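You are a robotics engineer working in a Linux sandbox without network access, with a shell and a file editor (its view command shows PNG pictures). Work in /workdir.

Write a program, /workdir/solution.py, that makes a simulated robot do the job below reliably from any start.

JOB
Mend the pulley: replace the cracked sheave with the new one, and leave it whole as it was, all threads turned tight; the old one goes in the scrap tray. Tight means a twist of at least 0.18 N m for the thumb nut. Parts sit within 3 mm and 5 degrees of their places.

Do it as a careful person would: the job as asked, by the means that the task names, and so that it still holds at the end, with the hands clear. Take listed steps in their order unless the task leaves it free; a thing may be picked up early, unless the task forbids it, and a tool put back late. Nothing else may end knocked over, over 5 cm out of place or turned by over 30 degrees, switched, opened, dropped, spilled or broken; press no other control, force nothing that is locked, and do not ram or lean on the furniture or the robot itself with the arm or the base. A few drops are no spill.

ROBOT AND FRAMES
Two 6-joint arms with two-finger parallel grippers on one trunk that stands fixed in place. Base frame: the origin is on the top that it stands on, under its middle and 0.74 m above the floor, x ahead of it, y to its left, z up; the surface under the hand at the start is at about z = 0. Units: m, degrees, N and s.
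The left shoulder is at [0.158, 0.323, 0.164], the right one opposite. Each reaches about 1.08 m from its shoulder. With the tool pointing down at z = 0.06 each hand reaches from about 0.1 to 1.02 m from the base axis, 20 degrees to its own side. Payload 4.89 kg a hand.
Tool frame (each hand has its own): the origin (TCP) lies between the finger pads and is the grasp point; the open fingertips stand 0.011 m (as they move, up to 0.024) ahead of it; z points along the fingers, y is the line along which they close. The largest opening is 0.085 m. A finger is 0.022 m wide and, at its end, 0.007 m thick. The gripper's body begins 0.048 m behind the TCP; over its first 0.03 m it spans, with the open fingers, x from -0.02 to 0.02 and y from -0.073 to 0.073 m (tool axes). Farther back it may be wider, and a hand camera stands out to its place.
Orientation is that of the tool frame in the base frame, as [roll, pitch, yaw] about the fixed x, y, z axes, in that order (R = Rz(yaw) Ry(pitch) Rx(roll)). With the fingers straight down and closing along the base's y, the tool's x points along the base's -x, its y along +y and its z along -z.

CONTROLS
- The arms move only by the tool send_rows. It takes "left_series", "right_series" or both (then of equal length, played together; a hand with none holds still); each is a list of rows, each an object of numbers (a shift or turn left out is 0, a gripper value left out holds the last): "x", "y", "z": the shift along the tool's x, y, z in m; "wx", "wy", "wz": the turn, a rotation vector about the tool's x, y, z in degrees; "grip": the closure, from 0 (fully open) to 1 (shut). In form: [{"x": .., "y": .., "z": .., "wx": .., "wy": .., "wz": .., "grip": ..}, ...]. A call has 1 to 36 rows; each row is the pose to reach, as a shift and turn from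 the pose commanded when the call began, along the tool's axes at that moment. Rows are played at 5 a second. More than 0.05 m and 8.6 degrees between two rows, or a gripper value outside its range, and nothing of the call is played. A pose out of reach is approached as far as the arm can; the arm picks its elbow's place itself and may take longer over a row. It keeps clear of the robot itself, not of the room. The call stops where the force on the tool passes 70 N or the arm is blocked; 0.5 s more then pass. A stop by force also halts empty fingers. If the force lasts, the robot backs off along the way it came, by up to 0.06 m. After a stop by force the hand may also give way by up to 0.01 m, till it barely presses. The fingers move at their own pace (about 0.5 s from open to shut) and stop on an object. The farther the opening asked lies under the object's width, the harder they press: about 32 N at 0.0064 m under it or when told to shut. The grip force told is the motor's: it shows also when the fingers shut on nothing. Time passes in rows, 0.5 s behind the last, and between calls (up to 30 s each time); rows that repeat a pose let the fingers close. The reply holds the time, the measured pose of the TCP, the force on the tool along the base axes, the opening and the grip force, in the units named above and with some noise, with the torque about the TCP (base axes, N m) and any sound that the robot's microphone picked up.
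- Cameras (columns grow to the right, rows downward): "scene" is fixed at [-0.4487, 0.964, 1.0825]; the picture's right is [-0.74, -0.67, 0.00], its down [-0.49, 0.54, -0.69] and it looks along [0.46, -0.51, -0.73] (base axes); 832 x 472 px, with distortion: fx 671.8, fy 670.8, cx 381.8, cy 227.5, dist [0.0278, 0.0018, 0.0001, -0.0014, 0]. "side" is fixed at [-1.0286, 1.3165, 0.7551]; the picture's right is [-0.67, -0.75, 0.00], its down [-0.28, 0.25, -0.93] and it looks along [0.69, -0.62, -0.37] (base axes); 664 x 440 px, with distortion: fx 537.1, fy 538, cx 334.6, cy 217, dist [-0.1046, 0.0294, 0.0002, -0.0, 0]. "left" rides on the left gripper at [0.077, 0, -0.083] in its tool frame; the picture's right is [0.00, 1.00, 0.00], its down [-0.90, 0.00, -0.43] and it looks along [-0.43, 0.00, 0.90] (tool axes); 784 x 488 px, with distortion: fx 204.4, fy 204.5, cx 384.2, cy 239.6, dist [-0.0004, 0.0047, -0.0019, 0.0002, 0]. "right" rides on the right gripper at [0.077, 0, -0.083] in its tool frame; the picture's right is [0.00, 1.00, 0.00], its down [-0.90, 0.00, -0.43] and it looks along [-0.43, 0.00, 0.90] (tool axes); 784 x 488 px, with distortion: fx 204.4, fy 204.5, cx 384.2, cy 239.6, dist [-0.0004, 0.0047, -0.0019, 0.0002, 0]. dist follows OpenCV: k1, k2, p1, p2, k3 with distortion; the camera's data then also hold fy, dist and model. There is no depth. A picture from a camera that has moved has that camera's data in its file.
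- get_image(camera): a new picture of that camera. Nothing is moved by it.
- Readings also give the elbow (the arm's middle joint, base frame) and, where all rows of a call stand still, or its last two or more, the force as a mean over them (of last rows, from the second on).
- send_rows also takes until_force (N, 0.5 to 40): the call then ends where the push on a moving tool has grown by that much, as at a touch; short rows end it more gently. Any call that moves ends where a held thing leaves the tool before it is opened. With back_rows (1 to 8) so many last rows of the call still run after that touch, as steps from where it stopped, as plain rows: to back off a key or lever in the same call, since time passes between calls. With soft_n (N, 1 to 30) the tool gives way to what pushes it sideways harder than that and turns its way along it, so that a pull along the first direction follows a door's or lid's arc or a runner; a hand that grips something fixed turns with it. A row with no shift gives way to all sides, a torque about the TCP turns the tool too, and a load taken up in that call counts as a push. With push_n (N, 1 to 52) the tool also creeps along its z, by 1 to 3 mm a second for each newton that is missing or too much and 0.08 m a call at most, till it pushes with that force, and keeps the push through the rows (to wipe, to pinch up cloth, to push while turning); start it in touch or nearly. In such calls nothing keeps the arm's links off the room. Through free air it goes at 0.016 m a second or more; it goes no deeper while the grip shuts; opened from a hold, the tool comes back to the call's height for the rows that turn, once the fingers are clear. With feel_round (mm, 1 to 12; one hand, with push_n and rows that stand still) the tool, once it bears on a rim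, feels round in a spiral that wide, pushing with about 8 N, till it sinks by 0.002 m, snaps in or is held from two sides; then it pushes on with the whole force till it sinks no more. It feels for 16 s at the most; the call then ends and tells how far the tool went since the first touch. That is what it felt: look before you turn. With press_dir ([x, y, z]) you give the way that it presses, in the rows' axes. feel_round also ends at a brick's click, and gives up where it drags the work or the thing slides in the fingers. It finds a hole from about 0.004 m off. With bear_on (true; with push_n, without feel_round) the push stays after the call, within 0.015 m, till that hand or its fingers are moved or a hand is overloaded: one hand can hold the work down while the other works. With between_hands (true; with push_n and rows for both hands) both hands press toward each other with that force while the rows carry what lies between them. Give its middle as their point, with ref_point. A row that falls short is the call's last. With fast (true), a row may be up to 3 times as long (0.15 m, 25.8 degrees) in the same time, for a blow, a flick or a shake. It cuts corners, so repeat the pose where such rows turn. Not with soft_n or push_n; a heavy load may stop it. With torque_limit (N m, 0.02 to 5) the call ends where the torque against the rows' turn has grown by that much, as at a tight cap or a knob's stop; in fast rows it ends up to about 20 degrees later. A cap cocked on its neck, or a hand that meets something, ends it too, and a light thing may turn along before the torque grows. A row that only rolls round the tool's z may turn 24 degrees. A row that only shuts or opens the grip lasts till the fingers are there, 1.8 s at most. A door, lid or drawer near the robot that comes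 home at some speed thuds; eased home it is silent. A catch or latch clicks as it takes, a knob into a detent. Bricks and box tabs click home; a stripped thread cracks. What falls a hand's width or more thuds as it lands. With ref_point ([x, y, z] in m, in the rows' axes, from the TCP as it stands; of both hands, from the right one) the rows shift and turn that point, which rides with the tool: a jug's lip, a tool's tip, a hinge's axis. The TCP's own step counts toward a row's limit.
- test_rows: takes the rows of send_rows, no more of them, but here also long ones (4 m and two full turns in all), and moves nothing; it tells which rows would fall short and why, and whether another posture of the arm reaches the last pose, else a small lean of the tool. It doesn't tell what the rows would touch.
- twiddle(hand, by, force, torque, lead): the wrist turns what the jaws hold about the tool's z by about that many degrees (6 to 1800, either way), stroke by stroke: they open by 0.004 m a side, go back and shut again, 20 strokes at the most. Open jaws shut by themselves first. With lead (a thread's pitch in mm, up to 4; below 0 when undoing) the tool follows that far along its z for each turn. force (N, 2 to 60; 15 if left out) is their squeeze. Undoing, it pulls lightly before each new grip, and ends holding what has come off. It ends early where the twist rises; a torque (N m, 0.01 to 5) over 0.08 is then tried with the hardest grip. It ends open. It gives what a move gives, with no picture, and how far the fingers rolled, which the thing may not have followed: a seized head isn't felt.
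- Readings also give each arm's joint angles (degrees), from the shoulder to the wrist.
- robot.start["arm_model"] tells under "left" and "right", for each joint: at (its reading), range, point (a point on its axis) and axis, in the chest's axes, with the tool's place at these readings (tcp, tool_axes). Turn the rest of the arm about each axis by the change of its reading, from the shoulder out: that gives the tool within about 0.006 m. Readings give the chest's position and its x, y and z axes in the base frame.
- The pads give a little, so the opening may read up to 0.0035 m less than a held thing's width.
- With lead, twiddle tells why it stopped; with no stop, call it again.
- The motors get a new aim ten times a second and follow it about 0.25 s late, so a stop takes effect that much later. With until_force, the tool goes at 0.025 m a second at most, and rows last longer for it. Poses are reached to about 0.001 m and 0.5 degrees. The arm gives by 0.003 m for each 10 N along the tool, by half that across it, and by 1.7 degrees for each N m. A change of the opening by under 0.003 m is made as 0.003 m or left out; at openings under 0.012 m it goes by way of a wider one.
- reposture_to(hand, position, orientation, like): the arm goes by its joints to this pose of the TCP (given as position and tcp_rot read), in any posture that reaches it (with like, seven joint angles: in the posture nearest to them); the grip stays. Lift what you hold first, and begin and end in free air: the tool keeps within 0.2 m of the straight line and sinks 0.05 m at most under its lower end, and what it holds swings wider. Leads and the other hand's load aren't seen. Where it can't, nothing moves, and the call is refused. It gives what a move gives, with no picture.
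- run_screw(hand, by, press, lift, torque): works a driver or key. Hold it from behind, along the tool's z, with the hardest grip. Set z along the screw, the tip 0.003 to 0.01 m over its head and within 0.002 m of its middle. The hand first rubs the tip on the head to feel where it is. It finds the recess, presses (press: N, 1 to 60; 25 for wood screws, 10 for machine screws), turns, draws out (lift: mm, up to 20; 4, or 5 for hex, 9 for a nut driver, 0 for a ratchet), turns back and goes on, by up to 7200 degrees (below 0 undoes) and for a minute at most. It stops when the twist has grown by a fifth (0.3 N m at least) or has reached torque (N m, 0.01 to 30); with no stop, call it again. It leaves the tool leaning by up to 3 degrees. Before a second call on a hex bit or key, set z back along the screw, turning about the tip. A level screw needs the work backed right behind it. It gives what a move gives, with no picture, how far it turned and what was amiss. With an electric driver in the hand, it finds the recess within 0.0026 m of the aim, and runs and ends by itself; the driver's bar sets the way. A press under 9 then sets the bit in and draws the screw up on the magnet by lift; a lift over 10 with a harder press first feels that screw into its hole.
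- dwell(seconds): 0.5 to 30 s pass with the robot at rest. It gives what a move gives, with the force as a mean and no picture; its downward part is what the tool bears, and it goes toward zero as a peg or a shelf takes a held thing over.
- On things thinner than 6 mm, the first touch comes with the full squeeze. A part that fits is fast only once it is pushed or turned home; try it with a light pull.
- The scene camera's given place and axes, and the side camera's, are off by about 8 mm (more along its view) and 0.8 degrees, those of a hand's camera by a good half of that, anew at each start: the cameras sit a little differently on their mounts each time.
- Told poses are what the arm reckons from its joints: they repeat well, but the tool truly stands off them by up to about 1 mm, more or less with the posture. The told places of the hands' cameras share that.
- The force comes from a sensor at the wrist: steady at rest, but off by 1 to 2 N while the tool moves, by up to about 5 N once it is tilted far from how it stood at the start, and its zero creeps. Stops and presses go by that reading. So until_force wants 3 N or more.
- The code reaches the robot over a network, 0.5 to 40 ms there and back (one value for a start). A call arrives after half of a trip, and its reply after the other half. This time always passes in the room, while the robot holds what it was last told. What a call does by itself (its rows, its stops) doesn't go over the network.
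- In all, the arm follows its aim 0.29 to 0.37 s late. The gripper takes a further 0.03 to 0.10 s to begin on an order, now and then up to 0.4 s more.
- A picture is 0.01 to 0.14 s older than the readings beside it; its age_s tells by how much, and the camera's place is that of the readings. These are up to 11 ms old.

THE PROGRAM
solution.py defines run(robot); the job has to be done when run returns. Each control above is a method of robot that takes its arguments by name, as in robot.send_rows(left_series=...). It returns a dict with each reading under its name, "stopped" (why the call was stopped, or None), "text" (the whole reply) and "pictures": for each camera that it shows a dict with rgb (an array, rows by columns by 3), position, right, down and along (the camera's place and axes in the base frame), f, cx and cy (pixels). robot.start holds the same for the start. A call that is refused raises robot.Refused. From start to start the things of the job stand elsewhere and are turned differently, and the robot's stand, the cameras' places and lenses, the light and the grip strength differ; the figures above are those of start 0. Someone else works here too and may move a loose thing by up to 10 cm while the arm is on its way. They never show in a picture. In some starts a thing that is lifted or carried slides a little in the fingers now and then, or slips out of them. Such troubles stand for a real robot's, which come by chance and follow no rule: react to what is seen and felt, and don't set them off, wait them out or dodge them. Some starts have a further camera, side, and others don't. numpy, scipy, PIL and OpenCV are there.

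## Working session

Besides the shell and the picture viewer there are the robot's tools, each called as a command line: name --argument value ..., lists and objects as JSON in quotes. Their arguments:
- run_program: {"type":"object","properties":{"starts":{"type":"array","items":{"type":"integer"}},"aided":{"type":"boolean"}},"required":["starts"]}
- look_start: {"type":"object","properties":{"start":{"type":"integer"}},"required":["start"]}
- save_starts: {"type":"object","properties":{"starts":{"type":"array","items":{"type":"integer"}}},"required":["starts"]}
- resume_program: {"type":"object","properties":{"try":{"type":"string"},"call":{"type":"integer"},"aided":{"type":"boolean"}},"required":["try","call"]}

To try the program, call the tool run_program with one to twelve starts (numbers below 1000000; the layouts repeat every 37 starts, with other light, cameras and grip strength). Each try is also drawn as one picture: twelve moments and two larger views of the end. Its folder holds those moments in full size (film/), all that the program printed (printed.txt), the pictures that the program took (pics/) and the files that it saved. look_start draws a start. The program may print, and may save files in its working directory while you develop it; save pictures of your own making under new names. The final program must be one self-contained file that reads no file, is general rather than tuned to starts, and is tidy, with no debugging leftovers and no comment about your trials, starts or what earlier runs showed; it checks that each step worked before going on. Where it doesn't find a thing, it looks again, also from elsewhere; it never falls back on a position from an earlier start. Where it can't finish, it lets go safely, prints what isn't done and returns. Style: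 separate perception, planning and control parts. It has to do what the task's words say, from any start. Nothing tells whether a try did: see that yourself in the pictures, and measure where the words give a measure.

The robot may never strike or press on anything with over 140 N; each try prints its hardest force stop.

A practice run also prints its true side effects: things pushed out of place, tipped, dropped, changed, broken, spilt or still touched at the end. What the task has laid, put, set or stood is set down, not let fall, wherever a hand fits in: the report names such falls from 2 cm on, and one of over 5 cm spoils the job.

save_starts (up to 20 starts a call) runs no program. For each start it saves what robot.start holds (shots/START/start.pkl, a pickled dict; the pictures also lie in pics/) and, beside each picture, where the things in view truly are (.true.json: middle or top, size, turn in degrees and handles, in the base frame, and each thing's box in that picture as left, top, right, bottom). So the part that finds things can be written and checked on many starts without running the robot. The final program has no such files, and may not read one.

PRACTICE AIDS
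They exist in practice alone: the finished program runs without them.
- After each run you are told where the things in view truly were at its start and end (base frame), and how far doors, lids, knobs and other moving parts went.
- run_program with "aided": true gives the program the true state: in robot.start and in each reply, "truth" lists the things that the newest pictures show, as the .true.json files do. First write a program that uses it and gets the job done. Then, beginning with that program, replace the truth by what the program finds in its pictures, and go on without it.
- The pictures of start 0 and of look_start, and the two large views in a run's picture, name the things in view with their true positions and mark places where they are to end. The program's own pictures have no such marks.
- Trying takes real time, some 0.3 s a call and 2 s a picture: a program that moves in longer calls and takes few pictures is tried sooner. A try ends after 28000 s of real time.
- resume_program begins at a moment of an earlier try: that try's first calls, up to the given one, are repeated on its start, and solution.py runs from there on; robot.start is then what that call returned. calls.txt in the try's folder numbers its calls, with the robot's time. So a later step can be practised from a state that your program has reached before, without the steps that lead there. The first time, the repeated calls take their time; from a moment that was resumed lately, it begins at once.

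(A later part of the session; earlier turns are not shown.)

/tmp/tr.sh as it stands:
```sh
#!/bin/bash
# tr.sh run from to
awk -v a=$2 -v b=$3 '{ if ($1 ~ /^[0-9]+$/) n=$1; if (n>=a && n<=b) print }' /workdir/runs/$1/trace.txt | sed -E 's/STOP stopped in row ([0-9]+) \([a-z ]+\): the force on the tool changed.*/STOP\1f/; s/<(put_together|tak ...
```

```bash
cd /workdir && for x in "017_start2 264 274" "017_start5 239 247" "018_start0 266 274" "018_start32 239 247"; do set -- $x; echo "== $1"; bash /tmp/tr.sh $1 $2 $3 230 | grep -v "^$" | sed -E 's/sheav [^;]*;//g; s/middl [^;]*;//'; done
```

```text
== 017_start2
264 PIC right look<view_of<find_pulley<line_up
    pulley [ 0.2563  0.0911  0.0033 75.6109] shell 0.00/7 e(0.4 -0.0 0.8 -0.4);   cheek 0.83/187 e(-0.7 0.1 0.4 -0.3);  nut 0.85/65 e(-0.
265 r go<travel<hover<line_up 3 t485 [0.2679,0.1359,0.1184] q7 -19.0 F [-0.4,0.4,-0.3] Tz -0.03 op 0.026  
266 PIC right look<line_up<fit_in
    in_hand nut 0.87/47 e(-0.1 -0.2 -0.1) [ 0.1 -0.1 -0.5  0.   1.6 -0. ]
    pulley [ 0.2562  0.0917  0.0027 75.8833] shell 0.57/7 e(0.2 0.6 0.1 -0.1);   cheek 0.93/196 e(-0.5 0.6 -0.4 0.1);  nut 0.57/65 e(-0
267 r go<travel<hover<fit_in 1 t486 [0.2671,0.1372,0.1197] q7 -18.6 F [-0.5,0.5,-1.2] Tz -0.02 op 0.026  
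268 r go<slide<fit_in 2 t488 [0.2669,0.1365,0.1011] q7 -18.6 F [-0.5,0.4,-0.5] Tz -0.01 op 0.026  
269 r lower<push_down<fit_in 8 t490 [0.2674,0.1368,0.0961] q7 -18.6 F [-0.9,0.1,0.6] Tz 0.0 op 0.026 STOP8f
270 r lower<push_down<fit_in 7 t492 [0.2675,0.1364,0.092] q7 -18.6 F [0.4,-2.5,9.9] Tz -0.01 op 0.026  
271 r open_to<fit_in 1 t493 [0.2674,0.1361,0.0913] q7 -18.6 F [-0.46,0.34,-1.64] Tz 0.0 op 0.0436  
272 r go<slide<rise<fit_in 2 t494 [0.2664,0.1365,0.1152] q7 -18.6 F [-0.6,0.4,0.5] Tz -0.03 op 0.0436  
273 r go<travel<hover<reach_for 1 t495 [0.2675,0.1361,0.1178] q7 -19.4 F [-0.8,0.6,-0.6] Tz -0.03 op 0.0436  
274 PIC right look<see_part<reach_for<run_down
    pulley [ 0.2515  0.0992  0.0028 81.192 ] shell 0.00/0 e(0.6 0.5 0.2 -0.8);   cheek 0.96/200 e(0.2 0.3 -0.2 -0.6);  nut 0.47/72 e(-0
== 017_start5
239 r go<travel<hover<line_up 6 t451 [0.3605,0.1764,0.1195] q7 -78.3 F [0.3,0.7,-0.4] Tz 0.01 op 0.0259  
240 PIC right look<line_up<fit_in
    in_hand nut 0.88/48 e(0.4 -0.7 0.6 tilt3) [ 0.1  0.   0.1 -0.   0.4 -0. ]
    pulley [  0.3302   0.2107   0.0032 130.0013] shell 0.93/54 e(0.1 -0.6 0.7 0.0);   cheek 0.89/38 e(-0.3 -0.3 0.2 -0.0); sheav 0.00/0 e(-0.8 -0.3 0.2)
241 r go<travel<hover<fit_in 1 t452 [0.3598,0.1759,0.119] q7 -78.1 F [-0.2,0.4,-0.8] Tz 0.01 op 0.0259  
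242 r go<slide<fit_in 2 t453 [0.3598,0.176,0.1013] q7 -78.1 F [0.6,0.4,-0.1] Tz 0.01 op 0.0259  
243 r lower<push_down<fit_in 8 t455 [0.36,0.1757,0.0925] q7 -78.1 F [-0.9,-1.0,4.0] Tz 0.03 op 0.0259  
244 r open_to<fit_in 1 t457 [0.3599,0.1756,0.0925] q7 -78.1 F [0.37,0.33,0.18] Tz 0.0 op 0.0443  
245 r go<slide<rise<fit_in 2 t458 [0.3597,0.1755,0.1166] q7 -78.1 F [-0.1,0.0,-1.0] Tz -0.02 op 0.0443  
246 r go<travel<hover<reach_for 1 t459 [0.3597,0.1756,0.118] q7 -78.3 F [0.2,-0.3,-1.0] Tz 0.0 op 0.0443  
247 PIC right look<see_part<reach_for<run_down
    pulley [  0.3266   0.2075   0.003  125.7425] shell 0.91/46 e(-0.4 0.1 0.5 0.7);   cheek 1.00/120 e(-0.3 -0.7 -0.1 0.6);  nut 0.94
== 018_start0
266 r go<travel<hover<line_up 5 t538 [0.1564,0.1081,0.1192] q7 -60.4 F [0.2,0.6,-0.9] Tz 0.01 op 0.0261  
267 PIC right look<line_up<fit_in
    in_hand nut 0.89/45 e(0.7 0.1 0.7 tilt2) [-0.1  0.2 -0.4 -0.   2.3 -0. ]
    pulley [  0.1303   0.1447   0.0034 125.847 ] shell 0.86/50 e(0.3 0.3 0.9 -0.2);   cheek 0.90/31 e(0.4 -0.3 0.4 -0.2); sheav 0.00/0 e(0.3 0.7 0.4)
268 r go<travel<hover<fit_in 1 t539 [0.1573,0.1084,0.12] q7 -60.5 F [-0.5,1.3,-1.2] Tz -0.01 op 0.0261  
269 r go<slide<fit_in 2 t540 [0.1574,0.1085,0.1023] q7 -60.5 F [0.2,1.3,-0.4] Tz -0.01 op 0.0261  
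270 r lower<push_down<fit_in 8 t542 [0.1577,0.108,0.0922] q7 -60.5 F [2.1,-2.4,3.8] Tz 0.03 op 0.0261  
271 r open_to<fit_in 1 t544 [0.1578,0.108,0.0914] q7 -60.6 F [0.12,0.8,-1.61] Tz 0.01 op 0.0446  
272 r go<slide<rise<fit_in 2 t545 [0.1573,0.1085,0.1179] q7 -60.4 F [0.1,0.6,-0.5] Tz -0.01 op 0.0446  
273 r go<travel<hover<reach_for 1 t546 [0.1562,0.1075,0.1188] q7 -60.7 F [0.4,0.4,-0.4] Tz 0.01 op 0.0446  
274 PIC right look<see_part<reach_for<run_down
    pulley [  0.1375   0.1458   0.0033 130.1064] shell 0.87/46 e(0.3 -0.5 0.9 0.1);   cheek 1.00/120 e(0.5 -0.3 0.4 -0.4);  nut 0.82/62 e(0
== 018_start32
239 r go<travel<hover<line_up 6 t447 [0.3708,0.1499,0.119] q7 -84.0 F [0.0,1.0,-1.0] Tz 0.02 op 0.026  
240 PIC right look<line_up<fit_in
    in_hand nut 0.89/44 e(0.1 1.1 -0.7 tilt1) [-0.4  0.2 -0.6 -0.   2.7  0. ]
    pulley [  0.3384   0.1825   0.0032 134.1962] shell 0.87/54 e(0.1 1.2 0.7 0.2);   cheek 0.93/28 e(0.4 0.5 0.2 0.2); sheav 0.00/0 e(-0.6 0.5 0.2)
241 r go<travel<hover<fit_in 1 t448 [0.3708,0.1501,0.1201] q7 -84.4 F [0.0,0.0,-0.5] Tz 0.02 op 0.026  
242 r go<slide<fit_in 2 t449 [0.3709,0.1502,0.1019] q7 -84.4 F [-0.1,0.3,-0.3] Tz 0.02 op 0.026  
243 r lower<push_down<fit_in 8 t451 [0.3704,0.15,0.0921] q7 -84.4 F [-0.7,-1.6,4.5] Tz 0.03 op 0.026  
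244 r open_to<fit_in 1 t452 [0.3704,0.1499,0.0922] q7 -84.4 F [-0.04,0.09,-0.54] Tz 0.02 op 0.0437  
245 r go<slide<rise<fit_in 2 t454 [0.3708,0.1502,0.1181] q7 -84.4 F [-0.7,0.3,-0.6] Tz 0.0 op 0.0437  
246 r go<travel<hover<reach_for 1 t454 [0.3704,0.1499,0.1192] q7 -84.6 F [-0.2,1.3,-0.5] Tz -0.01 op 0.0437  
247 PIC right look<see_part<reach_for<run_down
    pulley [  0.3423   0.1854   0.0033 138.5562] shell 0.96/45 e(-0.1 1.0 0.9 0.6);   cheek 1.00/99 e(0.4 0.4 0.4 0.1);  nut 0.77/60 e(-0.1
```

```bash
cd /workdir && bash /tmp/tr.sh 018_start13 170 222 200
```

```text
170 r go<slide<rise<take 11 t334 [0.1756,0.1317,0.1151] q7 -22.2 F [-0.6,0.2,-0.2] Tz 0.0 op 0.052  
171 r go<travel<view_of<find_tray 3 t336 [0.1667,0.06,0.1105] q7 -29.5 F [-0.6,0.7,-0.3] Tz 0.0 op 0.052  
172 r go<travel<view_of<find_tray 5 t337 [0.1487,-0.0857,0.081] q7 -43.9 F [-0.5,0.9,-0.3] Tz 0.02 op 0.052  
173 PIC right look<view_of<find_tray<scrap
    tray True [ 0.168 -0.138 90.   ]
174 r go<travel<hover<scrap 3 t339 [0.1686,-0.1203,0.0741] q7 -42.5 F [-0.1,0.3,-0.7] Tz 0.02 op 0.052  
175 r lower<set_down<scrap<scrap_old_sheave 18 t343 [0.1686,-0.1203,0.0296] q7 -42.5 F [-0.1,0.3,0.2] Tz 0.04 op 0.052 STOP17f
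176 r open_to<set_down<scrap<scrap_old_sheave 1 t344 [0.1686,-0.1203,0.0295] q7 -42.5 F [-0.46,0.48,0.25] Tz 0.03 op 0.0608  
177 r go<slide<rise<set_down 4 t345 [0.1683,-0.1208,0.0799] q7 -42.5 F [-0.6,0.7,-0.7] Tz 0.03 op 0.0608  
178 r go<travel<hover<reach_for 7 t347 [0.1133,0.1351,0.1339] q7 -38.4 F [-0.8,-0.3,0.2] Tz 0.01 op 0.0699  
179 r go<travel<hover<reach_for 3 t349 [0.0958,0.2172,0.0694] q7 -38.4 F [-0.4,-0.2,0.0] Tz 0.02 op 0.0699  
180 PIC right look<see_part<reach_for<take
    sightings new sheave [(0.875,0.096,0.217,-56.914),(0.448,0.188,0.183,-56.914),(0.365,0.004,0.141,-56.914)]
    part [  0.0958   0.2163   0.0029 -58.3545] sheav 0.89/155 e(-0.2 0.3 -0.1)
181 r go<slide<come_down<take 1 t350 [0.0961,0.216,0.0698] q7 -37.0 F [-0.2,0.2,0.1] Tz 0.0 op 0.0699  
182 r lower<come_down<take 12 t353 [0.096,0.2161,0.0251] q7 -37.0 F [-0.4,0.1,0.5] Tz 0.01 op 0.0699  
183 r shut_on<grasp<take 1 t354 [0.096,0.2161,0.0254] q7 -36.9 F [-0.28,0.04,0.67] Tz 0.01 op 0.0504  
184 r go<slide<rise<take 6 t356 [0.096,0.216,0.0703] q7 -37.0 F [-0.3,0.3,-0.5] Tz 0.0 op 0.0504  
185 r go<travel<hover<line_up 4 t358 [0.0965,0.1764,0.1156] q7 -13.5 F [-0.3,0.3,-0.6] Tz 0.0 op 0.0504  
186 PIC right look<line_up<fit_in
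    in_hand sheav 0.96/157 e(-0.6 -2.0 1.4) [ 1.4 -0.3  0.9  0.  -1.4  0. ]
    pulley [ 0.1746  0.132   0.0015 87.2757] shell 0.68/154 e(0.6 0.5 -1.0 0.3)
187 r go<travel<hover<fit_in 3 t359 [0.175,0.1331,0.1143] q7 -23.0 F [-0.6,0.4,-0.3] Tz 0.0 op 0.0504  
188 r go<slide<fit_in 4 t361 [0.1752,0.1327,0.0828] q7 -23.0 F [-0.7,0.0,-0.3] Tz 0.01 op 0.0504  
189 r lower<push_down<fit_in 20 t366 [0.175,0.133,0.0345] q7 -23.0 F [-0.3,0.3,0.7] Tz 0.01 op 0.0504 STOP20f
190 r lower<push_down<fit_in 5 t368 [0.175,0.133,0.0345] q7 -23.0 F [-0.6,0.5,0.9] Tz 0.01 op 0.0504 STOP5f
191 r lower<push_down<fit_in 5 t369 [0.1751,0.1331,0.0344] q7 -23.0 F [-2.0,-4.1,15.4] Tz 0.0 op 0.0504  
192 r go<slide<rise<fit_in 9 t372 [0.175,0.1327,0.0809] q7 -23.0 F [-0.4,0.0,-0.5] Tz 0.01 op 0.0504  
193 r go<slide<fit_in 1 t373 [0.1755,0.131,0.0807] q7 -23.2 F [-0.9,1.6,0.0] Tz 0.0 op 0.0504  
194 r lower<push_down<fit_in 20 t377 [0.1754,0.1309,0.0345] q7 -23.1 F [-0.2,0.5,1.1] Tz 0.02 op 0.0504 STOP20f
195 r lower<push_down<fit_in 5 t379 [0.1754,0.131,0.0344] q7 -23.1 F [-2.1,-3.4,16.0] Tz 0.01 op 0.0504  
196 r lower<push_down<fit_in 2 t380 [0.1755,0.1312,0.0344] q7 -23.1 F [-2.9,-5.8,23.2] Tz 0.01 op 0.0504  
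197 r go<slide<rise<fit_in 9 t382 [0.1749,0.131,0.0786] q7 -23.1 F [-0.7,0.2,-0.3] Tz -0.01 op 0.0504  
198 r go<slide<fit_in 1 t383 [0.1744,0.1343,0.0799] q7 -23.3 F [0.1,-1.7,0.7] Tz 0.0 op 0.0504  
199 r lower<push_down<fit_in 20 t388 [0.1747,0.1345,0.0344] q7 -23.3 F [0.0,0.2,1.1] Tz 0.02 op 0.0504 STOP20f
200 r lower<push_down<fit_in 5 t390 [0.1747,0.1346,0.0344] q7 -23.3 F [-0.5,0.5,1.1] Tz 0.02 op 0.0504 STOP5f
201 r lower<push_down<fit_in 5 t391 [0.1747,0.1347,0.0344] q7 -23.3 F [-2.2,-3.6,15.5] Tz 0.0 op 0.0504  
202 r go<slide<rise<fit_in 9 t394 [0.1743,0.1342,0.0806] q7 -23.4 F [-0.7,0.7,-0.6] Tz 0.01 op 0.0504  
203 r go<slide<fit_in 1 t395 [0.1754,0.1334,0.0812] q7 -23.0 F [-0.4,0.1,-0.4] Tz 0.0 op 0.0504  
204 r lower<push_down<fit_in 20 t399 [0.1761,0.1334,0.0342] q7 -23.0 F [-0.1,0.3,0.8] Tz 0.01 op 0.0504 STOP20f
205 r lower<push_down<fit_in 5 t401 [0.1762,0.1339,0.0345] q7 -23.0 F [-0.3,0.3,0.8] Tz 0.01 op 0.0504 STOP5f
206 r lower<push_down<fit_in 5 t403 [0.1763,0.134,0.0345] q7 -23.0 F [-2.2,-4.2,15.2] Tz 0.02 op 0.0504  
207 r go<slide<rise<fit_in 9 t405 [0.1761,0.1338,0.0801] q7 -23.0 F [-0.2,0.1,-0.4] Tz 0.0 op 0.0504  
208 r go<slide<fit_in 1 t406 [0.1733,0.1331,0.0816] q7 -22.8 F [1.2,0.8,0.6] Tz 0.01 op 0.0504  
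209 r lower<push_down<fit_in 20 t411 [0.1732,0.1331,0.0343] q7 -22.8 F [0.1,0.6,1.0] Tz 0.0 op 0.0504 STOP20f
210 r lower<push_down<fit_in 5 t413 [0.1732,0.1331,0.0343] q7 -22.8 F [-0.2,0.4,0.8] Tz 0.01 op 0.0504 STOP5f
211 r lower<push_down<fit_in 5 t415 [0.1732,0.1332,0.0343] q7 -22.8 F [-0.1,0.3,1.2] Tz 0.01 op 0.0504 STOP5f
212 r go<slide<rise<fit_in 9 t417 [0.1731,0.1337,0.0831] q7 -22.8 F [-0.4,0.2,-1.0] Tz -0.01 op 0.0504  
## Mishap: the new sheave didn't go over the pins.
213 r come_up<back_off 1 t418 [0.1729,0.1334,0.093] q7 -22.8 F [-0.4,0.0,-1.1] Tz -0.01 op 0.0504  
214 r come_up<back_off 1 t419 [0.173,0.1332,0.1032] q7 -22.8 F [-0.5,-0.1,-0.6] Tz 0.0 op 0.0504  
215 r go<travel<hover<line_up 4 t420 [0.2559,0.1693,0.1147] q7 -28.7 F [-0.5,0.0,-0.8] Tz 0.0 op 0.0504  
216 PIC right look<line_up<fit_in
    in_hand sheav 0.73/157 e(0.1 -1.9 1.6) [ 0.3  0.2  0.2  0.  -1.1 -0. ]
    pulley [ 0.1731  0.1348  0.0014 85.3643] shell 0.65/153 e(-0.3 0.2 -1.1 -0.6)
217 r go<travel<hover<fit_in 3 t422 [0.173,0.1353,0.114] q7 -21.1 F [-0.1,-0.3,0.1] Tz 0.01 op 0.0504  
218 r go<slide<fit_in 4 t423 [0.1727,0.1356,0.0827] q7 -21.1 F [0.0,-0.2,-0.5] Tz 0.01 op 0.0504  
219 r lower<push_down<fit_in 20 t428 [0.1731,0.1356,0.0344] q7 -21.0 F [0.1,0.5,1.3] Tz 0.01 op 0.0504 STOP20f
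220 r lower<push_down<fit_in 5 t430 [0.1731,0.1357,0.0344] q7 -21.0 F [-1.7,-3.4,15.6] Tz 0.01 op 0.0504  
221 r lower<push_down<fit_in 2 t431 [0.1732,0.1358,0.0343] q7 -21.0 F [-2.8,-6.0,23.0] Tz 0.0 op 0.0504  
222 r go<slide<rise<fit_in 9 t433 [0.1731,0.1355,0.0779] q7 -21.0 F [-0.6,0.3,-1.0] Tz -0.01 op 0.0504  
```

```bash
cd /workdir && bash /tmp/tr.sh 018_start13 0 24 200 | grep -v " go<"; echo; bash /tmp/tr.sh 018_start25 0 40 200 | grep -v " go<"
```

```text
5 PIC right look<survey
    room True [0.162 0.14  0.   ] [ 0.352  0.19  -2.   ]
    pulley [ 0.1689  0.1314  0.0126 86.0504] shell 0.77/13 e(-4.7 -1.1 10.0 -0.9); crack 0.00/0 e(-4.2 -1.6 9.6); middl 0.32/31 e(-3.8 -1.7 9.6 -0.8); sheav 0.00/0 e(-4.2 -1.5 9.6); cheek 0.86/70 e(-4
    tray True [ 0.162 -0.132 90.   ]
6 PIC scene fixed_views<survey
7 PIC side fixed_views<survey
    sightings new sheave [(0.944,0.154,0.522,90.0),(0.616,0.442,0.416,90.0),(0.596,0.418,0.344,90.0)]
    sightings new sheave [(0.615,0.458,0.394,90.0),(0.559,0.438,0.338,90.0),(0.48,0.46,0.282,90.0)]
    sightings new sheave [(0.642,0.392,0.164,90.0),(0.637,0.382,0.116,90.0),(0.536,0.382,0.052,90.0)]
9 PIC right look<calibrate<survey
    pulley [ 0.1727  0.1383  0.0044 86.5653] shell 1.00/5 e(-1.0 5.8 2.0 -0.4); crack 0.00/0 e(-0.3 5.3 1.4); middl 0.00/0 e(-0.3 5.2 1.4 -0.4); sheav 0.00/0 e(-0.3 5.1 1.4); cheek 0.88/191 e(-0.4 5.2
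11 PIC right look<calibrate<survey
    pulley [ 0.1678  0.1319  0.0041 86.389 ] shell 1.00/51 e(-5.9 -0.7 1.6 -0.6); crack 0.00/0 e(-5.2 -1.1 1.1); middl 1.00/3 e(-5.3 -1.2 1.1 -0.7); sheav 0.00/0 e(-5.3 -1.1 1.1); cheek 0.96/138 e(-5.
13 PIC right look<calibrate<survey
    pulley [ 0.174   0.1263  0.0042 86.4364] shell 0.17/6 e(0.3 -6.3 1.6 -0.6); crack 0.00/0 e(1.0 -6.7 1.2); middl 0.00/0 e(1.1 -6.6 1.2 -0.6); sheav 0.00/0 e(1.1 -6.6 1.2); cheek 1.00/191 e(1.1 -6.5
15 PIC right look<calibrate<survey
    pulley [ 0.179   0.1327  0.0038 86.6302] shell 1.00/8 e(5.2 0.2 1.2 -0.4); crack 0.00/0 e(6.0 -0.2 0.8); middl 1.00/2 e(6.1 -0.1 0.8 -0.5); sheav 0.00/0 e(6.1 -0.1 0.8); cheek 0.97/150 e(6.4 0.1 0
    calibrate True [-0.03  4.89  3.57  0.02 -0.28 -0.06]
    room True [0.166 0.14  0.   ] [ 0.356  0.19  -2.   ]
17 PIC right look<view_of<find_pulley<survey
    pulley [ 0.1728  0.1324  0.0028 86.4965] shell 0.98/49 e(-0.9 -0.2 0.3 -0.5); crack 0.00/0 e(-0.2 -0.6 -0.2); middl 1.00/3 e(0.1 -0.6 -0.2 -0.5); sheav 0.00/0 e(-0.1 -0.6 -0.2); cheek 0.98/140 e(0
22 PIC left look<view_of<inspect<find_part
    sightings new sheave [(0.934,0.162,0.52,90.0)]
    part [ 0.1618  0.5192 -0.0012 90.0051] sheav 0.88/130 e(1.8 -2.8 -1.2)

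4 PIC right look<survey
    room True [0.27  0.144 0.   ] [0.45  0.074 6.   ]
    pulley [ 0.2988  0.1046  0.0011 93.4392] shell 0.91/46 e(5.5 4.1 -1.4 -0.6); crack 0.00/0; middl 1.00/4 e(4.6 4.6 -1.9 -0.5); sheav 0.00/0 e(47.7 -400.4 34.1); cheek 0.72/68 e(4.9 4.7 -1.9 -0.5); 
    tray True [ 0.27  -0.129 90.   ]
5 PIC scene fixed_views<survey
6 PIC side fixed_views<survey
    sightings new sheave [(0.918,0.258,0.506,90.0)]
    sightings new sheave [(0.829,0.264,0.472,90.0),(0.382,0.318,0.136,90.0),(0.362,0.284,0.124,90.0)]
    sightings new sheave [(0.909,0.256,0.508,90.0),(0.464,0.454,0.148,90.0),(0.434,0.318,0.066,90.0)]
8 PIC right look<calibrate<survey
    pulley [ 0.2994  0.0964  0.0041 93.2401] shell 1.00/4 e(6.3 -4.1 1.7 -0.8); crack 0.00/0; middl 0.00/0 e(5.4 -3.7 1.1 -0.8); sheav 0.00/0 e(48.5 -408.7 37.1); cheek 0.90/197 e(5.4 -3.5 1.1 -0.8); 
10 PIC right look<calibrate<survey
    pulley [ 0.298   0.1058  0.0035 93.4362] shell 0.96/52 e(4.8 5.3 1.0 -0.6); crack 0.00/0; middl 1.00/2 e(3.7 5.8 0.5 -0.5); sheav 0.00/0 e(46.8 -399.2 36.5); cheek 0.98/138 e(3.3 5.7 0.6 -0.7); nu
12 PIC right look<calibrate<survey
    pulley [ 0.2874  0.1019  0.0034 93.4241] shell 1.00/4 e(-5.9 1.4 0.9 -0.6); crack 0.00/0; middl 0.00/0 e(-6.6 2.0 0.4 -0.6); sheav 0.00/0 e(36.3 -402.9 36.4); cheek 0.99/199 e(-6.7 2.1 0.5 -0.6); 
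14 PIC right look<calibrate<survey
    pulley [ 0.2907  0.0933  0.0031 93.3971] shell 0.95/55 e(-2.6 -7.2 0.6 -0.6); crack 0.00/0; middl 1.00/5 e(-2.8 -6.5 0.1 -0.7); sheav 0.00/0 e(40.0 -411.6 36.1); cheek 1.00/131 e(-2.3 -6.5 0.1 -0.
    calibrate True [-6.03 -2.58 -1.06  0.36  0.09  0.16]
    room True [0.266 0.14  0.   ] [0.441 0.07  6.   ]
16 PIC right look<view_of<find_pulley<survey
    pulley [ 0.2934  0.1     0.003  93.4552] shell 0.96/52 e(0.2 -0.6 0.5 -0.5); crack 0.00/0; middl 1.00/4 e(-0.3 0.1 -0.0 -0.7); sheav 0.00/0 e(42.5 -405.0 36.0); cheek 0.99/137 e(-0.1 0.0 0.1 -0.7)
20 PIC left look<view_of<inspect<find_part
    sightings new sheave [(0.958,0.25,0.504,90.0)]
    part [ 0.2508  0.503   0.0096 90.009 ] sheav 0.97/145 e(-0.2 -2.0 9.6)
22 PIC left look<calibrate<reach_for<take
    sightings new sheave [(0.956,0.251,0.505,90.009)]
    part [ 0.2509  0.503   0.0094 90.02  ] sheav 0.93/105 e(-0.1 -2.0 9.4)
25 PIC left look<calibrate<reach_for<take
    sightings new sheave [(0.955,0.251,0.505,90.02)]
    part [ 0.2492  0.504   0.0093 89.9995] sheav 0.94/106 e(-1.8 -1.0 9.3)
27 PIC left look<calibrate<reach_for<take
    sightings new sheave [(0.952,0.251,0.505,89.999)]
    part [ 0.2489  0.5057  0.0095 90.0014] sheav 1.00/104 e(-2.1 0.7 9.5)
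29 PIC left look<calibrate<reach_for<take
    sightings new sheave [(0.904,0.253,0.507,90.001)]
    part [ 0.2503  0.5071  0.0092 89.9998] sheav 1.00/104 e(-0.7 2.1 9.2)
    calibrate False [0. 0. 0. 0. 0. 0.]
## Mishap: the views of the left camera disagree.
31 PIC left look<calibrate<reach_for<take
    sightings new sheave [(0.854,0.252,0.505,90.0)]
    part [ 0.2508  0.5072  0.0101 90.0001] sheav 1.00/106 e(-0.2 2.2 10.1)
33 PIC left look<calibrate<reach_for<take
    sightings new sheave [(0.965,0.25,0.505,90.0)]
    part [ 0.2491  0.5061  0.0089 89.9763] sheav 0.93/105 e(-1.9 1.1 8.9)
35 PIC left look<calibrate<reach_for<take
    sightings new sheave [(0.958,0.25,0.505,89.976)]
    part [ 0.2491  0.5034  0.0097 89.9778] sheav 0.92/104 e(-1.9 -1.6 9.7)
38 PIC left look<calibrate<reach_for<take
    sightings new sheave [(0.954,0.25,0.505,89.978)]
    part [ 0.2511  0.5025  0.0101 89.9732] sheav 0.94/104 e(0.1 -2.5 10.1)
    calibrate False [0. 0. 0. 0. 0. 0.]
## Mishap: the views of the left camera disagree.
40 PIC left look<calibrate<reach_for<take
    sightings new sheave [(0.956,0.249,0.505,89.973)]
    part [ 0.2511  0.5028  0.0103 89.9768] sheav 0.91/104 e(0.1 -2.2 10.3)
```

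```bash
cd /workdir && cat src/b_vision.py
```

```text
# ======================================================================================
# Perception
# ======================================================================================

CAMERA_MOUNT = frame((0.077, 0.0, -0.0824),
                     np.array([[0.0, -0.9026, -0.4305], [1.0, 0.0, 0.0], [0.0, -0.4305, 0.9026]]))

# The mix of red, green and blue that is greater in the first stuff than in the second.
WARM, BRIGHT, YELLOW = (1.0, 0.0, -1.0), (0.4, 0.4, 0.4), (-1.3, 1.9, -0.6)
CONTRAST = {
    ("wood", "ground"): WARM, ("wood", "steel"): WARM, ("wood", "hole"): (1.0, 0.3, -0.3),
    ("wood", "olive"): (1.0, 0.0, 0.0),
    ("brass", "ground"): WARM, ("brass", "steel"): WARM, ("brass", "white"): WARM,
    ("brass", "hole"): (0.7, 0.6, -0.3), ("brass", "olive"): (0.6, 0.6, 0.0),
    ("brass", "wood"): YELLOW,
    ("white", "ground"): BRIGHT, ("white", "wood"): (0.0, 0.2, 1.0), ("white", "olive"): BRIGHT,
    ("olive", "ground"): (1.0, 0.5, -1.5),
    ("brass", "knurl"): (0.0, 1.0, -0.3), ("white", "groove"): BRIGHT,
}
STUFFS = ["ground", "hole", "wood", "brass", "steel", "white", "olive", "knurl", "groove", "mirror"]
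FLANKS = {"brass": "knurl", "white": "groove", "olive": "groove"}
MIXES = np.zeros((len(STUFFS), len(STUFFS), 3))
for (_more, _less), _mix in CONTRAST.items():
    MIXES[STUFFS.index(_more), STUFFS.index(_less)] = _mix
    MIXES[STUFFS.index(_less), STUFFS.index(_more)] = np.negative(_mix)


def finger_tip(opening):
    """How far the fingertips stand ahead of the TCP at this opening."""
    swing = 0.0375 - (0.085 - opening) / 2
    return 0.0105 + np.sqrt(0.0571 ** 2 - swing ** 2) - 0.043


def box_corners(*spans):
    return np.array(list(itertools.product(*spans)))


def balance_white(rgb):
    """The picture with its colour cast taken out, judged by its greyest parts."""
    image = np.asarray(rgb, np.float32)
    pixels = cv2.resize(image, None, fx=0.125, fy=0.125, interpolation=cv2.INTER_AREA).reshape(-1, 3)
    pixels = pixels[(pixels.min(1) > 35) & (pixels.max(1) < 245)]
    if len(pixels) < 50:
        return image
    hue = np.log(pixels / pixels[:, 1:2])
    cast = np.array([0.06, 0.0, -0.1])
    for width in (0.15, 0.08, 0.05, 0.04):
        weight = np.exp(-0.5 * ((hue - cast) ** 2).sum(1) / width ** 2) + 1e-9
        cast = weight @ hue / weight.sum()
    return image * np.exp(-cast).astype(np.float32)


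class View:
    """A picture and where it was taken from. For a hand's camera that is tool and mount."""

    def __init__(self, picture, tool=None, mount=None, opening=None):
        self.image = balance_white(picture["rgb"])
        self.focal = np.array([picture["f"], picture.get("fy", picture["f"])])
        self.centre = np.array([picture["cx"], picture["cy"]])
        self.dist = list(picture.get("dist", [0.0] * 5))
        axes = np.array([picture[name] for name in ("right", "down", "along")]).T
        self.told = frame(picture["position"], axes)
        self.tool, self.mount = tool, mount
        self.clear = np.ones(self.image.shape[:2], np.uint8)
        if tool is not None:
            self.mask_gripper(opening)

    @property
    def pose(self):
        return self.told if self.tool is None else self.tool @ self.mount.pose

    def project(self, points):
        """Pixels of base-frame points; those outside the lens's field land far off."""
        local = carry(inverse(self.pose), points)
        x, y = np.moveaxis(local[..., :2] / np.maximum(local[..., 2:], 1e-3), -1, 0)
        r2 = x * x + y * y
        k1, k2, p1, p2, k3 = self.dist
        gain = 1 + r2 * (k1 + r2 * (k2 + r2 * k3))
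        bent = np.stack([x * gain + 2 * p1 * x * y + p2 * (r2 + 2 * x * x),
                         y * gain + 2 * p2 * x * y + p1 * (r2 + 2 * y * y)], -1)
        field = 1.3 * ((self.centre / self.focal) ** 2).sum()
        return np.where((r2 < field)[..., None], bent * self.focal + self.centre, -1e4)

    def mask_gripper(self, opening):
        tip, inner = finger_tip(opening), opening / 2
        blocks = [box_corners((-0.022, 0.022), (-0.04, 0.04), (-0.066, -0.054))]
        for side in (-1, 1):
            pad = box_corners((-0.0125, 0.0125), (side * (inner - 0.0005), side * (inner + 0.009)),
                              (tip - 0.04, tip + 0.001))
            knuckle = box_corners((-0.016, 0.016), (side * inner, side * (inner + 0.024)),
                                  (tip - 0.05, tip - 0.03))
            root = box_corners((-0.021, 0.021), (side * 0.005, side * 0.075), (-0.066, -0.056))
            blocks += [np.vstack([pad, knuckle]), np.vstack([knuckle, root])]
        for block in blocks:
            local = carry(inverse(self.mount.pose), block)
            pixels = local[:, :2] / np.maximum(local[:, 2:], 0.005) * self.focal + self.centre
            cv2.fillConvexPoly(self.clear, cv2.convexHull(np.int32(np.round(pixels))), 0)
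        self.clear = cv2.erode(self.clear, np.ones((5, 5), np.uint8))

    def sample(self, pixels, image=None):
        return cv2.remap(self.image if image is None else image, np.float32(pixels), None,
                         cv2.INTER_LINEAR, borderMode=cv2.BORDER_CONSTANT)

    def shows(self, pixels):
        return self.sample(pixels, self.clear * np.uint8(255)) == 255


# ---- Fitting bodies to the edges in pictures -----------------------------------------

def outline(x, half, radius, step):
    """Points round a stadium in its plane, and the outward normals there."""
    angles = (np.arange(n := max(16, 2 * int(np.pi * radius / step))) + 0.5) * 2 * np.pi / n + np.pi / 2
    normals = np.stack([np.cos(angles), np.sin(angles), 0 * angles], 1)
    points = radius * normals + np.outer(x + half * np.sign(normals[:, 0]), (1, 0, 0))
    if half:
        along = np.linspace(x - half, x + half, int(2 * half / step))
        for side in (-1, 1):
            points = np.vstack([points, np.outer(along, (1, 0, 0)) + (0, side * radius, 0)])
            normals = np.vstack([normals, np.tile((0, side, 0), (len(along), 1))])
    return points, normals


def entry_depth(solid, eye, rays):
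    """How far along each ray the solid begins, in its own frame; inf where it is missed."""
    rays = np.where(np.abs(rays) < 1e-9, 1e-9, rays)

    def slab(axis, low, high):
        a, b = (low - eye[axis]) / rays[:, axis], (high - eye[axis]) / rays[:, axis]
        return np.minimum(a, b), np.maximum(a, b)

    spans = []
    for x in {solid.x - solid.half, solid.x + solid.half}:
        start = eye[:2] - (x, 0)
        a, b = (rays[:, :2] ** 2).sum(1), rays[:, :2] @ start
        square = b * b - a * (start @ start - solid.radius ** 2)
        root = np.sqrt(np.maximum(square, 0))
        spans.append((np.where(square > 0, (-b - root) / a, np.inf), (-b + root) / a))
    if solid.half:
        (x0, x1), (y0, y1) = slab(0, solid.x - solid.half, solid.x + solid.half), slab(1, -solid.radius, solid.radius)
        spans.append((np.maximum(x0, y0), np.minimum(x1, y1)))
    z0, z1 = slab(2, solid.bottom, solid.top)
    depths = [np.where(np.maximum(a, z0) < np.minimum(b, z1), np.maximum(a, z0), np.inf) for a, b in spans]
    return np.min(depths, 0)


def first_hit(bodies, eye, targets):
    """The stuff that is seen toward each target, and its depth (1 is at the target)."""
    depth, stuff = np.full(len(targets), np.inf), np.zeros(len(targets), int)
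    for body in bodies:
        back = inverse(body.pose)
        own_eye = carry(back, eye)
        rays = carry(back, targets) - own_eye
        for solid in body.solids:
            entry = entry_depth(solid, own_eye, rays)
            hit = (entry < depth) & (entry > 0)
            depth[hit], stuff[hit] = entry[hit], STUFFS.index(solid.stuff)
            spot = own_eye + rays * np.where(hit, entry, 0)[:, None]
            on_top = hit & (spot[:, 2] > solid.top - 1e-5)
            if solid.stuff in FLANKS:
                stuff[hit & ~on_top] = STUFFS.index(FLANKS[solid.stuff])
            for x, radius, inside in solid.marks:
                stuff[on_top & (np.hypot(spot[:, 0] - x, spot[:, 1]) < radius)] = STUFFS.index(inside)
    return stuff, depth


def contour(body, eye, step):
    """Points of a body's silhouettes and marks in its frame, with tangents and normals."""
    eye = carry(inverse(body.pose), eye)
    pieces = []
    for solid in body.solids:
        points, normals = outline(solid.x, solid.half, solid.radius, step)
        facing = ((eye - points) * normals).sum(1) > 0
        pieces.append((points + solid.top * UP, np.cross(UP, normals), normals))
        pieces.append((points[facing] + solid.bottom * UP, np.cross(UP, normals[facing]), normals[facing]))
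        for x, radius, _ in solid.marks:
            points, normals = outline(x, 0, radius, step)
            pieces.append((points + solid.top * UP, np.cross(UP, normals), normals))
        toward = eye[:2] - (solid.x, 0)
        if not solid.half and np.hypot(*toward) > 3 * solid.radius:
            heights = np.arange(solid.bottom + step, solid.top - step / 2, step)
            for side in (-1, 1):
                angle = np.arctan2(*toward[::-1]) + side * np.arccos(solid.radius / np.hypot(*toward))
                normal = np.array([np.cos(angle), np.sin(angle), 0])
                points = (solid.x, 0, 0) + solid.radius * normal + np.outer(heights, UP)
                pieces.append((points, np.tile(UP, (len(points), 1)), np.tile(normal, (len(points), 1))))
    return [np.vstack(column) for column in zip(*pieces)]


Edges = namedtuple("Edges", "view body points normals pixels weights")


def match_edges(view, body, scene, reach):
    """Find the body's visible edges in the picture, up to `reach` pixels from where they are due."""
    eye, pose = view.pose[:3, 3], body.pose
    pixel_size = np.linalg.norm(eye - pose[:3, 3]) / view.focal[0]
    own, tangents, outward = contour(body, eye, 2.0 * pixel_size)
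    points, tangents, outward = carry(pose, own), tangents @ pose[:3, :3].T, outward @ pose[:3, :3].T
    sight = points - eye
    across = np.cross(sight, tangents)
    across *= (np.sign((across * outward).sum(1)) / (np.linalg.norm(across, axis=1) + 1e-12))[:, None]
    across *= np.linalg.norm(sight, axis=1)[:, None] / view.focal[0]
    probes = np.vstack([points + k * across for k in (-1.2, -0.2, 0.2, 1.2)])
    stuff, depth = (a.reshape(4, -1) for a in first_hit(scene, eye, probes))
    mixes = MIXES[stuff[1], stuff[2]]
    due = view.project(points)
    along = view.project(points + 1e-4 * tangents) - due
    along /= np.linalg.norm(along, axis=1)[:, None] + 1e-12
    normals = along[:, ::-1] * (1, -1)
    normals *= np.sign((normals * (view.project(points + across) - due)).sum(1))[:, None]
    keep = ((stuff[0] == stuff[1]) & (stuff[2] == stuff[3]) & mixes.any(1)
            & (depth[1:3].min(0) > 0.985) & (depth[1] < 1.05))
    keep &= view.shows(due[:, None] + normals[:, None] * np.array([[-2.0], [2.0]])).all(1)
    own, due, along, normals, mixes = (a[keep] for a in (own, due, along, normals, mixes))
    if not len(own):
        return Edges(view, body, own, normals, due, np.zeros(0))

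    steps = np.arange(-reach - 1.5, reach + 1.6, 0.5)
    line = due[:, None] + normals[:, None] * steps[:, None]
    colours = sum(view.sample(line + k * along[:, None]) for k in (-0.8, 0, 0.8)) / 3
    profile = cv2.GaussianBlur(np.einsum("nkc,nc->nk", colours, mixes), (5, 1), 1.0, sigmaY=0.01)
    fall = (profile[:, :-4] - profile[:, 4:]) / 2
    steps = steps[2:-2]
    peak = (fall[:, 1:-1] >= fall[:, :-2]) & (fall[:, 1:-1] > fall[:, 2:])
    best = np.argmax(peak * fall[:, 1:-1] * np.exp(-0.5 * (steps[1:-1] / reach) ** 2), 1) + 1
    rows = np.arange(len(own))
    before, here, after = (fall[rows, best + k] for k in (-1, 0, 1))
    found = steps[best] + np.clip(0.25 * (before - after) / np.minimum(before - 2 * here + after, -1e-6), -0.5, 0.5)
    weights = peak[rows, best - 1] * np.clip((here - 2.5) / 8, 0, 1)
    return Edges(view, body, own, normals, due + normals * found[:, None], weights)


def misfit(edges):
    """How far each edge lies outside its model, in pixels."""
    due = edges.view.project(carry(edges.body.pose, edges.points))
    return ((edges.pixels - due) * edges.normals).sum(1)


def refine(matches, free, spread):
    """One robust Gauss-Newton step on the offsets of the free bodies."""
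    column = {body: slice(6 * i, 6 * i + 6) for i, body in enumerate(free)}
    prior = np.concatenate([body.play for body in free]) ** -2
    hessian, gradient = np.diag(prior), -prior * np.concatenate([body.offset for body in free])
    for edges in matches:
        view, points = edges.view, carry(edges.body.pose, edges.points)
        due, errors = view.project(points), misfit(edges)
        slope = np.stack([((view.project(points + 1e-5 * axis) - due) * edges.normals).sum(1) / 1e-5
                          for axis in np.eye(3)], 1)
        jacobian = np.zeros((len(points), len(prior)))
        for body, sign in [(b, 1) for b in edges.body.chain()] + [(view.mount, -1)]:
            if body in column:
                pose = view.pose if body is view.mount else body.pose
                moment = np.cross(points - pose[:3, 3], slope)
                jacobian[:, column[body]] = sign * np.hstack([slope @ pose[:3, :3], moment @ pose[:3, :3]])
        weights = edges.weights / (1 + (errors / spread) ** 2) ** 2
        hessian += jacobian.T @ (jacobian * weights[:, None])
        gradient += jacobian.T @ (weights * errors)
    step = np.linalg.solve(hessian, gradient)
    for body, where in column.items():
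        body.offset = body.offset + step[where]


def fit(views, scene, free, reaches=(5, 3, 2, 1.5)):
    """Move the free bodies till the scene's edges lie on those of the pictures.

    Leaves in each body how many edge points were in sight and the share of them found.
    """
    moving = [body for body in scene if any(link in free for link in body.chain())]
    for reach in reaches:
        matches = [match_edges(view, body, scene, reach) for view in views for body in moving]
        for spread in (reach, reach / 2, reach / 2):
            refine(matches, free, spread)
    for body in moving:
        found = np.concatenate([(np.abs(misfit(e)) < 0.9) & (e.weights > 0.1) for e in matches if e.body is body])
        body.seen, body.support = len(found), found.sum() / max(len(found), 1)
    return matches


# ---- Seeking things anywhere in a picture --------------------------------------------

# A shade of the picture is greater at the inner points than at the outer ones.
Probe = namedtuple("Probe", "shade inner outer")
Sighting = namedtuple("Sighting", "score x y yaw")


def shades(view):
    """Four measures of each pixel, scaled so that a clear edge is a step of one or more."""
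    red, green, blue = np.moveaxis(cv2.GaussianBlur(view.image, (0, 0), 0.7), 2, 0)
    total, light = red + green + blue + 40, np.log(green + blue + 20) / 0.22
    return {"warm": np.clip(np.minimum(red - blue, 3.5 * (green - blue)) / total, 0, 0.3) / 0.13,
            "red": np.clip((red + blue - 2 * green) / total, 0, 0.4) / 0.2,
            "light": light, "dark": -light}


def rings(shade, inner, outer, z, half=0.0):
    """A probe between two stadium outlines (circles, if half is 0) at a height."""
    points, normals = outline(0, half, 0.02, 0.009)
    core = points - 0.02 * normals + z * UP
    return Probe(shade, core + inner * normals, core + outer * normals)


def border(shade, corners, gap, sides=range(4)):
    """A probe across the sides of a flat four-sided figure."""
    corners = np.array(corners, float)
    inner, outer = [], []
    for i in sides:
        a, b, c = (corners[(i + k) % 4] for k in range(3))
        inward = gap * (c - b) / np.linalg.norm(c - b)
        points = np.linspace(a, b, 14)[1:-1]
        inner.append(points + inward)
        outer.append(points - inward)
    return Probe(shade, np.vstack(inner), np.vstack(outer))


def oblong(half, z):
    return [(sx * half[0], sy * half[1], z) for sx, sy in ((-1, -1), (-1, 1), (1, 1), (1, -1))]


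def probes_for(shape, z):
    """The probes for a part whose underside is at height z."""
    top = z + SHAPES[shape][0].top
    if shape in PLATES:
        probe = rings("warm", PLATE_RADIUS - 0.004, PLATE_RADIUS + 0.004, top, PLATE_HALF)
        off_sheave = np.abs(probe.inner[:, 0]) > 0.015
        return [Probe("warm", probe.inner[off_sheave], probe.outer[off_sheave])]
    if shape == "nut":
        return [rings("warm", 0.009, 0.018, top), rings("warm", 0.009, 0.022, top), rings("light", 0.008, 0, top)]
    if shape == "sheave":
        return [rings("warm", 0.008, 0.015, top), rings("warm", 0.008, 0.021, top),
                rings("light", 0.021, 0.031, top), rings("light", 0.016, 0.002, top)]
    return [rings("light", 0.008, 0.015, top), rings("warm", 0.008, 0.02, top), rings("warm", 0.021, 0.032, top)]


MAT_PROBES = [border("dark", oblong(MAT_HALF, MAT_TOP), 0.006)]
EDGE_PROBES = [border("warm", [(-0.3, 0, 0), (0.3, 0, 0), (0.3, -1, 0), (-0.3, -1, 0)], 0.01, [0])]
TRAY_PROBES = [border("red", oblong(TRAY_HALF, TRAY_TOP), 0.005)]
LEAFLET_FACE = [(LEAFLET_LEAN, -LEAFLET_HALF, LEAFLET_TOP), (0, -LEAFLET_HALF, 0),
                (0, LEAFLET_HALF, 0), (LEAFLET_LEAN, LEAFLET_HALF, LEAFLET_TOP)]
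LEAFLET_PROBES = [border("light", LEAFLET_FACE, 0.006, [1]), border("light", LEAFLET_FACE, 0.006, [0, 2])]


def seek(views, probes, centre, span, yaws=(0,), cell=0.002, count=4):
    """The places within `span` of `centre` where the probes answer best, best first."""
    reach = int(max(np.hypot(*p.outer[:, :2].T).max() for p in probes) / cell) + 8
    size = 2 * int(span / cell) + 1
    line = (np.arange(size + 2 * reach) - reach - size // 2) * cell
    plane = np.stack(np.meshgrid(centre[0] + line, centre[1] + line, [0.0], indexing="ij"), -1)[:, :, 0]
    scores = np.zeros((len(yaws), size, size), np.float32)
    for view in views:
        images, levels = shades(view), {}

        def window(shade, point):
            key = (shade, round(point[2], 3))
            if key not in levels:
                pixels = view.project(plane + key[1] * UP)
                levels[key] = np.where(view.shows(pixels), view.sample(pixels, images[shade]), np.nan)
            i, j = np.round(point[:2] / cell).astype(int) + reach
            return levels[key][i:i + size, j:j + size]

        for k, yaw in enumerate(yaws):
            spin = turn("z", yaw).T
            for probe in probes:
                for inner, outer in zip(probe.inner @ spin, probe.outer @ spin):
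                    step = window(probe.shade, inner) - window(probe.shade, outer)
                    step = np.where(step == step, np.clip(step, -1, 1), 0)
                    scores[k] += step / (len(views) * len(probes) * len(probe.inner))
    # A saturated answer is a plateau; smoothing puts the peak in its middle.
    scores = np.array([cv2.GaussianBlur(score, (0, 0), 0.8) for score in scores])
    best, which, found = scores.max(0), scores.argmax(0), []
    for _ in range(count):
        i, j = np.unravel_index(best.argmax(), best.shape)
        found.append(Sighting(float(best[i, j]), *plane[i + reach, j + reach, :2], yaws[which[i, j]]))
        cv2.circle(best, (int(j), int(i)), int(0.02 / cell), -1, -1)
    return found


# ---- Reading the things' poses from pictures -----------------------------------------

FIXED = (1e-6,) * 6
ON_PINS = (0.0006, 0.0006, 0.0002, 0.05, 0.05, 0.6)
ON_THREAD = (0.0002, 0.0002, 0.0005, 0.05, 0.05, 0.05)
ON_TABLE = (0.02, 0.02, 0.001, 0.2, 0.2, 10)
ANY_HEIGHT = (0.02, 0.02, 0.012, 0.5, 0.5, 10)


class Perception:
    """Finds the things in views, and notes on the bench where they are."""

    def __init__(self, bench):
        self.bench = bench

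    def stack(self, pose, play=ON_TABLE):
        """The pulley as it now is: its shell, and a body for each part in it."""
        shell = Body("shell", pose, play)
        bodies = {"shell": shell}
        for part in self.bench.at("pulley"):
            seat = shifted(part.seat, part.raised * UP)
            bodies[part] = Body(part.shape, seat, ON_THREAD if part.shape == "nut" else ON_PINS, shell)
        return bodies

    def backdrop(self, without=None):
        """Bodies for what may hide a thing or lie behind it."""
        bodies = [Body(part.shape, part.pose, FIXED) for part in self.bench.at("loose") if part is not without]
        if self.bench.pulley is not None and without != "pulley":
            bodies += self.stack(self.bench.pulley).values()
        return bodies

    def taken(self, sighting, without):
        """Whether something else is known to lie at that place."""
        others = [part.pose for part in self.bench.at("loose", "tray") if part is not without]
        if without != "pulley" and self.bench.pulley is not None:
            others += [self.bench.pulley @ part.seat for part in self.bench.at("pulley")] + [self.bench.pulley]
        return any(apart(pose, flat(sighting.x, sighting.y, 0)) < 0.015 for pose in others)

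    def room(self, views):
        """Find the mat, the leaflet and the walls ahead and to the right."""
        mat = seek(views, MAT_PROBES, (0.25, 0.1), 0.24, np.arange(-12, 13, 2), 0.004, 1)[0]
        if mat.score < 0.3:
            return False
        beyond = (mat.x + MAT_HALF[0] + 0.165, mat.y)
        leaflet = seek(views, LEAFLET_PROBES, beyond, 0.15, np.arange(-14, 15, 2), 0.005, 1)[0]
        if leaflet.score < 0.2:
            return False
        edge = seek(views, EDGE_PROBES, (mat.x + 0.1, mat.y - EDGE_RIGHT), 0.06, cell=0.004, count=1)[0]
        self.bench.walls = mat.x + WALL_AHEAD, (edge.y if edge.score > 0.3 else mat.y - EDGE_RIGHT) - WALL_BEYOND
        self.bench.mat = flat(mat.x, mat.y, 0, mat.yaw)
        self.bench.leaflet = flat(leaflet.x, leaflet.y, 0, leaflet.yaw)
        return True

    def tray(self, view, centre, span):
        tray = seek([view], TRAY_PROBES, centre, span, np.arange(0, 180, 5), 0.003, 1)[0]
        if tray.score > 0.45:
            self.bench.tray = flat(tray.x, tray.y, 0, tray.yaw)
        return tray.score > 0.45

    def pulley(self, view, centre, span, play=ON_TABLE, also=()):
        """Find the pulley; gives its bodies and their edges, or None. `also` is fitted with it."""
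        bench = self.bench
        level = bench.plate_levels()[-1]
        known = 90.0 if bench.pulley is None else yaw_of(bench.pulley)
        guesses = [] if bench.pulley is None else [Sighting(1.0, *bench.pulley[:2, 3], known)]
        sightings = seek([view], probes_for("shell", MAT_TOP + level), centre, span, known + np.arange(-90, 90, 5))
        for sighting in [s for s in sightings if s.score > 0.3 and not self.taken(s, "pulley")] + guesses:
            foot = bench.ground((sighting.x, sighting.y))
            bodies = self.stack(flat(sighting.x, sighting.y, foot, sighting.yaw), play)
            free = [*bodies.values(), *also]
            edges = fit([view], free + self.backdrop("pulley"), free, (7, 4, 2.5, 1.5))
            top = max((b for b in bodies.values() if b.shape in PLATES), key=lambda b: b.pose[2, 3])
            if top.support > 0.6 and top.seen > 25 and abs(bodies["shell"].offset[2]) < 0.003 + play[2]:
                self.note_pulley(bodies)
                return bodies, edges
        return None

    def note_pulley(self, bodies):
        pose = bodies["shell"].pose
        self.bench.pulley = flat(*pose[:3, 3], yaw_of(pose))
        for part in self.bench.at("pulley"):
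            part.pose = flat(*bodies[part].pose[:3, 3], yaw_of(bodies[part].pose))

    def sightings(self, view, part, centre, span):
        """Likely places of a part that lies on the table."""
        known = 90.0 if part.pose is None else yaw_of(part.pose)
        yaws = known + np.arange(-90, 90, 5) if part.is_plate else (known,)
        found = seek([view], probes_for(part.shape, MAT_TOP), centre, span, yaws, count=6)
        return [s for s in found if s.score > 0.35 and not self.taken(s, part)]

    def part(self, view, part, centre, span, play=ON_TABLE):
        """Find a part on the table or in the tray; gives its body and edges, or None."""
        for sighting in self.sightings(view, part, centre, span):
            foot = TRAY_FLOOR if part.place == "tray" else self.bench.ground((sighting.x, sighting.y))
            body = Body(part.shape, flat(sighting.x, sighting.y, foot, sighting.yaw), play)
            edges = fit([view], [body] + self.backdrop(part), [body], (6, 4, 2.5, 1.5))
            if body.support > 0.55 and body.seen > 15 and abs(body.offset[2]) < 0.004 + play[2]:
                part.pose = flat(*body.pose[:3, 3], yaw_of(body.pose))
                return {part: body}, edges
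        return None

    def is_discoloured(self, view, sheave):
        """Whether a sheave's face has the cracked one's dull yellow instead of white."""
        ring, _ = outline(0, 0, 0.018, 0.003)
        pixels = view.project(carry(sheave.pose, ring + SHEAVE_TOP * UP))[None]
        colours = view.sample(pixels)[view.shows(pixels)]
        return len(colours) > 10 and np.median(colours[:, 2] / (colours[:, 1] + 1)) < 0.7

    def in_hand(self, view, part, grip):
        """A body for the held part, which may have slid or swung between the pads."""
        slide = 0.001 if part.shape == "nut" else 0.003
        body = Body(part.shape, grip, (0.003, 0.0004, slide, 0.3, 4, 0.5), Body("tool", view.tool, FIXED))
        fit([view], [body] + self.backdrop(), [body], (6, 4, 2.5, 1.5))
        return body

    def calibrate(self, findings):
        """Fit a hand camera's mount to several views of one thing; False if they disagree.

        Each finding is a view with the bodies and edges that were found in it.
        """
        views, bodies = [view for view, _, _ in findings], findings[0][1]
        same = {body: bodies[key] for _, own, _ in findings for key, body in own.items()}
        edges = [e._replace(body=same[e.body]) for _, _, own in findings for e in own]
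        mount = views[0].mount
        before, free = mount.offset, [*bodies.values(), mount]
        for body in bodies.values():
            body.play[2] = min(body.play[2], 0.0007)
        for spread in (50, 50, 10, 4, 2):
            refine(edges, free, spread)
        edges = fit(views, list(bodies.values()), free, (2.5, 1.5))
        shares = [np.mean(np.concatenate([np.abs(misfit(e)) < 0.9 for e in edges if e.view is view])) for view in views]
        agreed = min(shares) > 0.6 and np.all(np.abs(mount.offset) < 3.5 * mount.play)
        if not agreed:
            mount.offset = before
        return agreed
```

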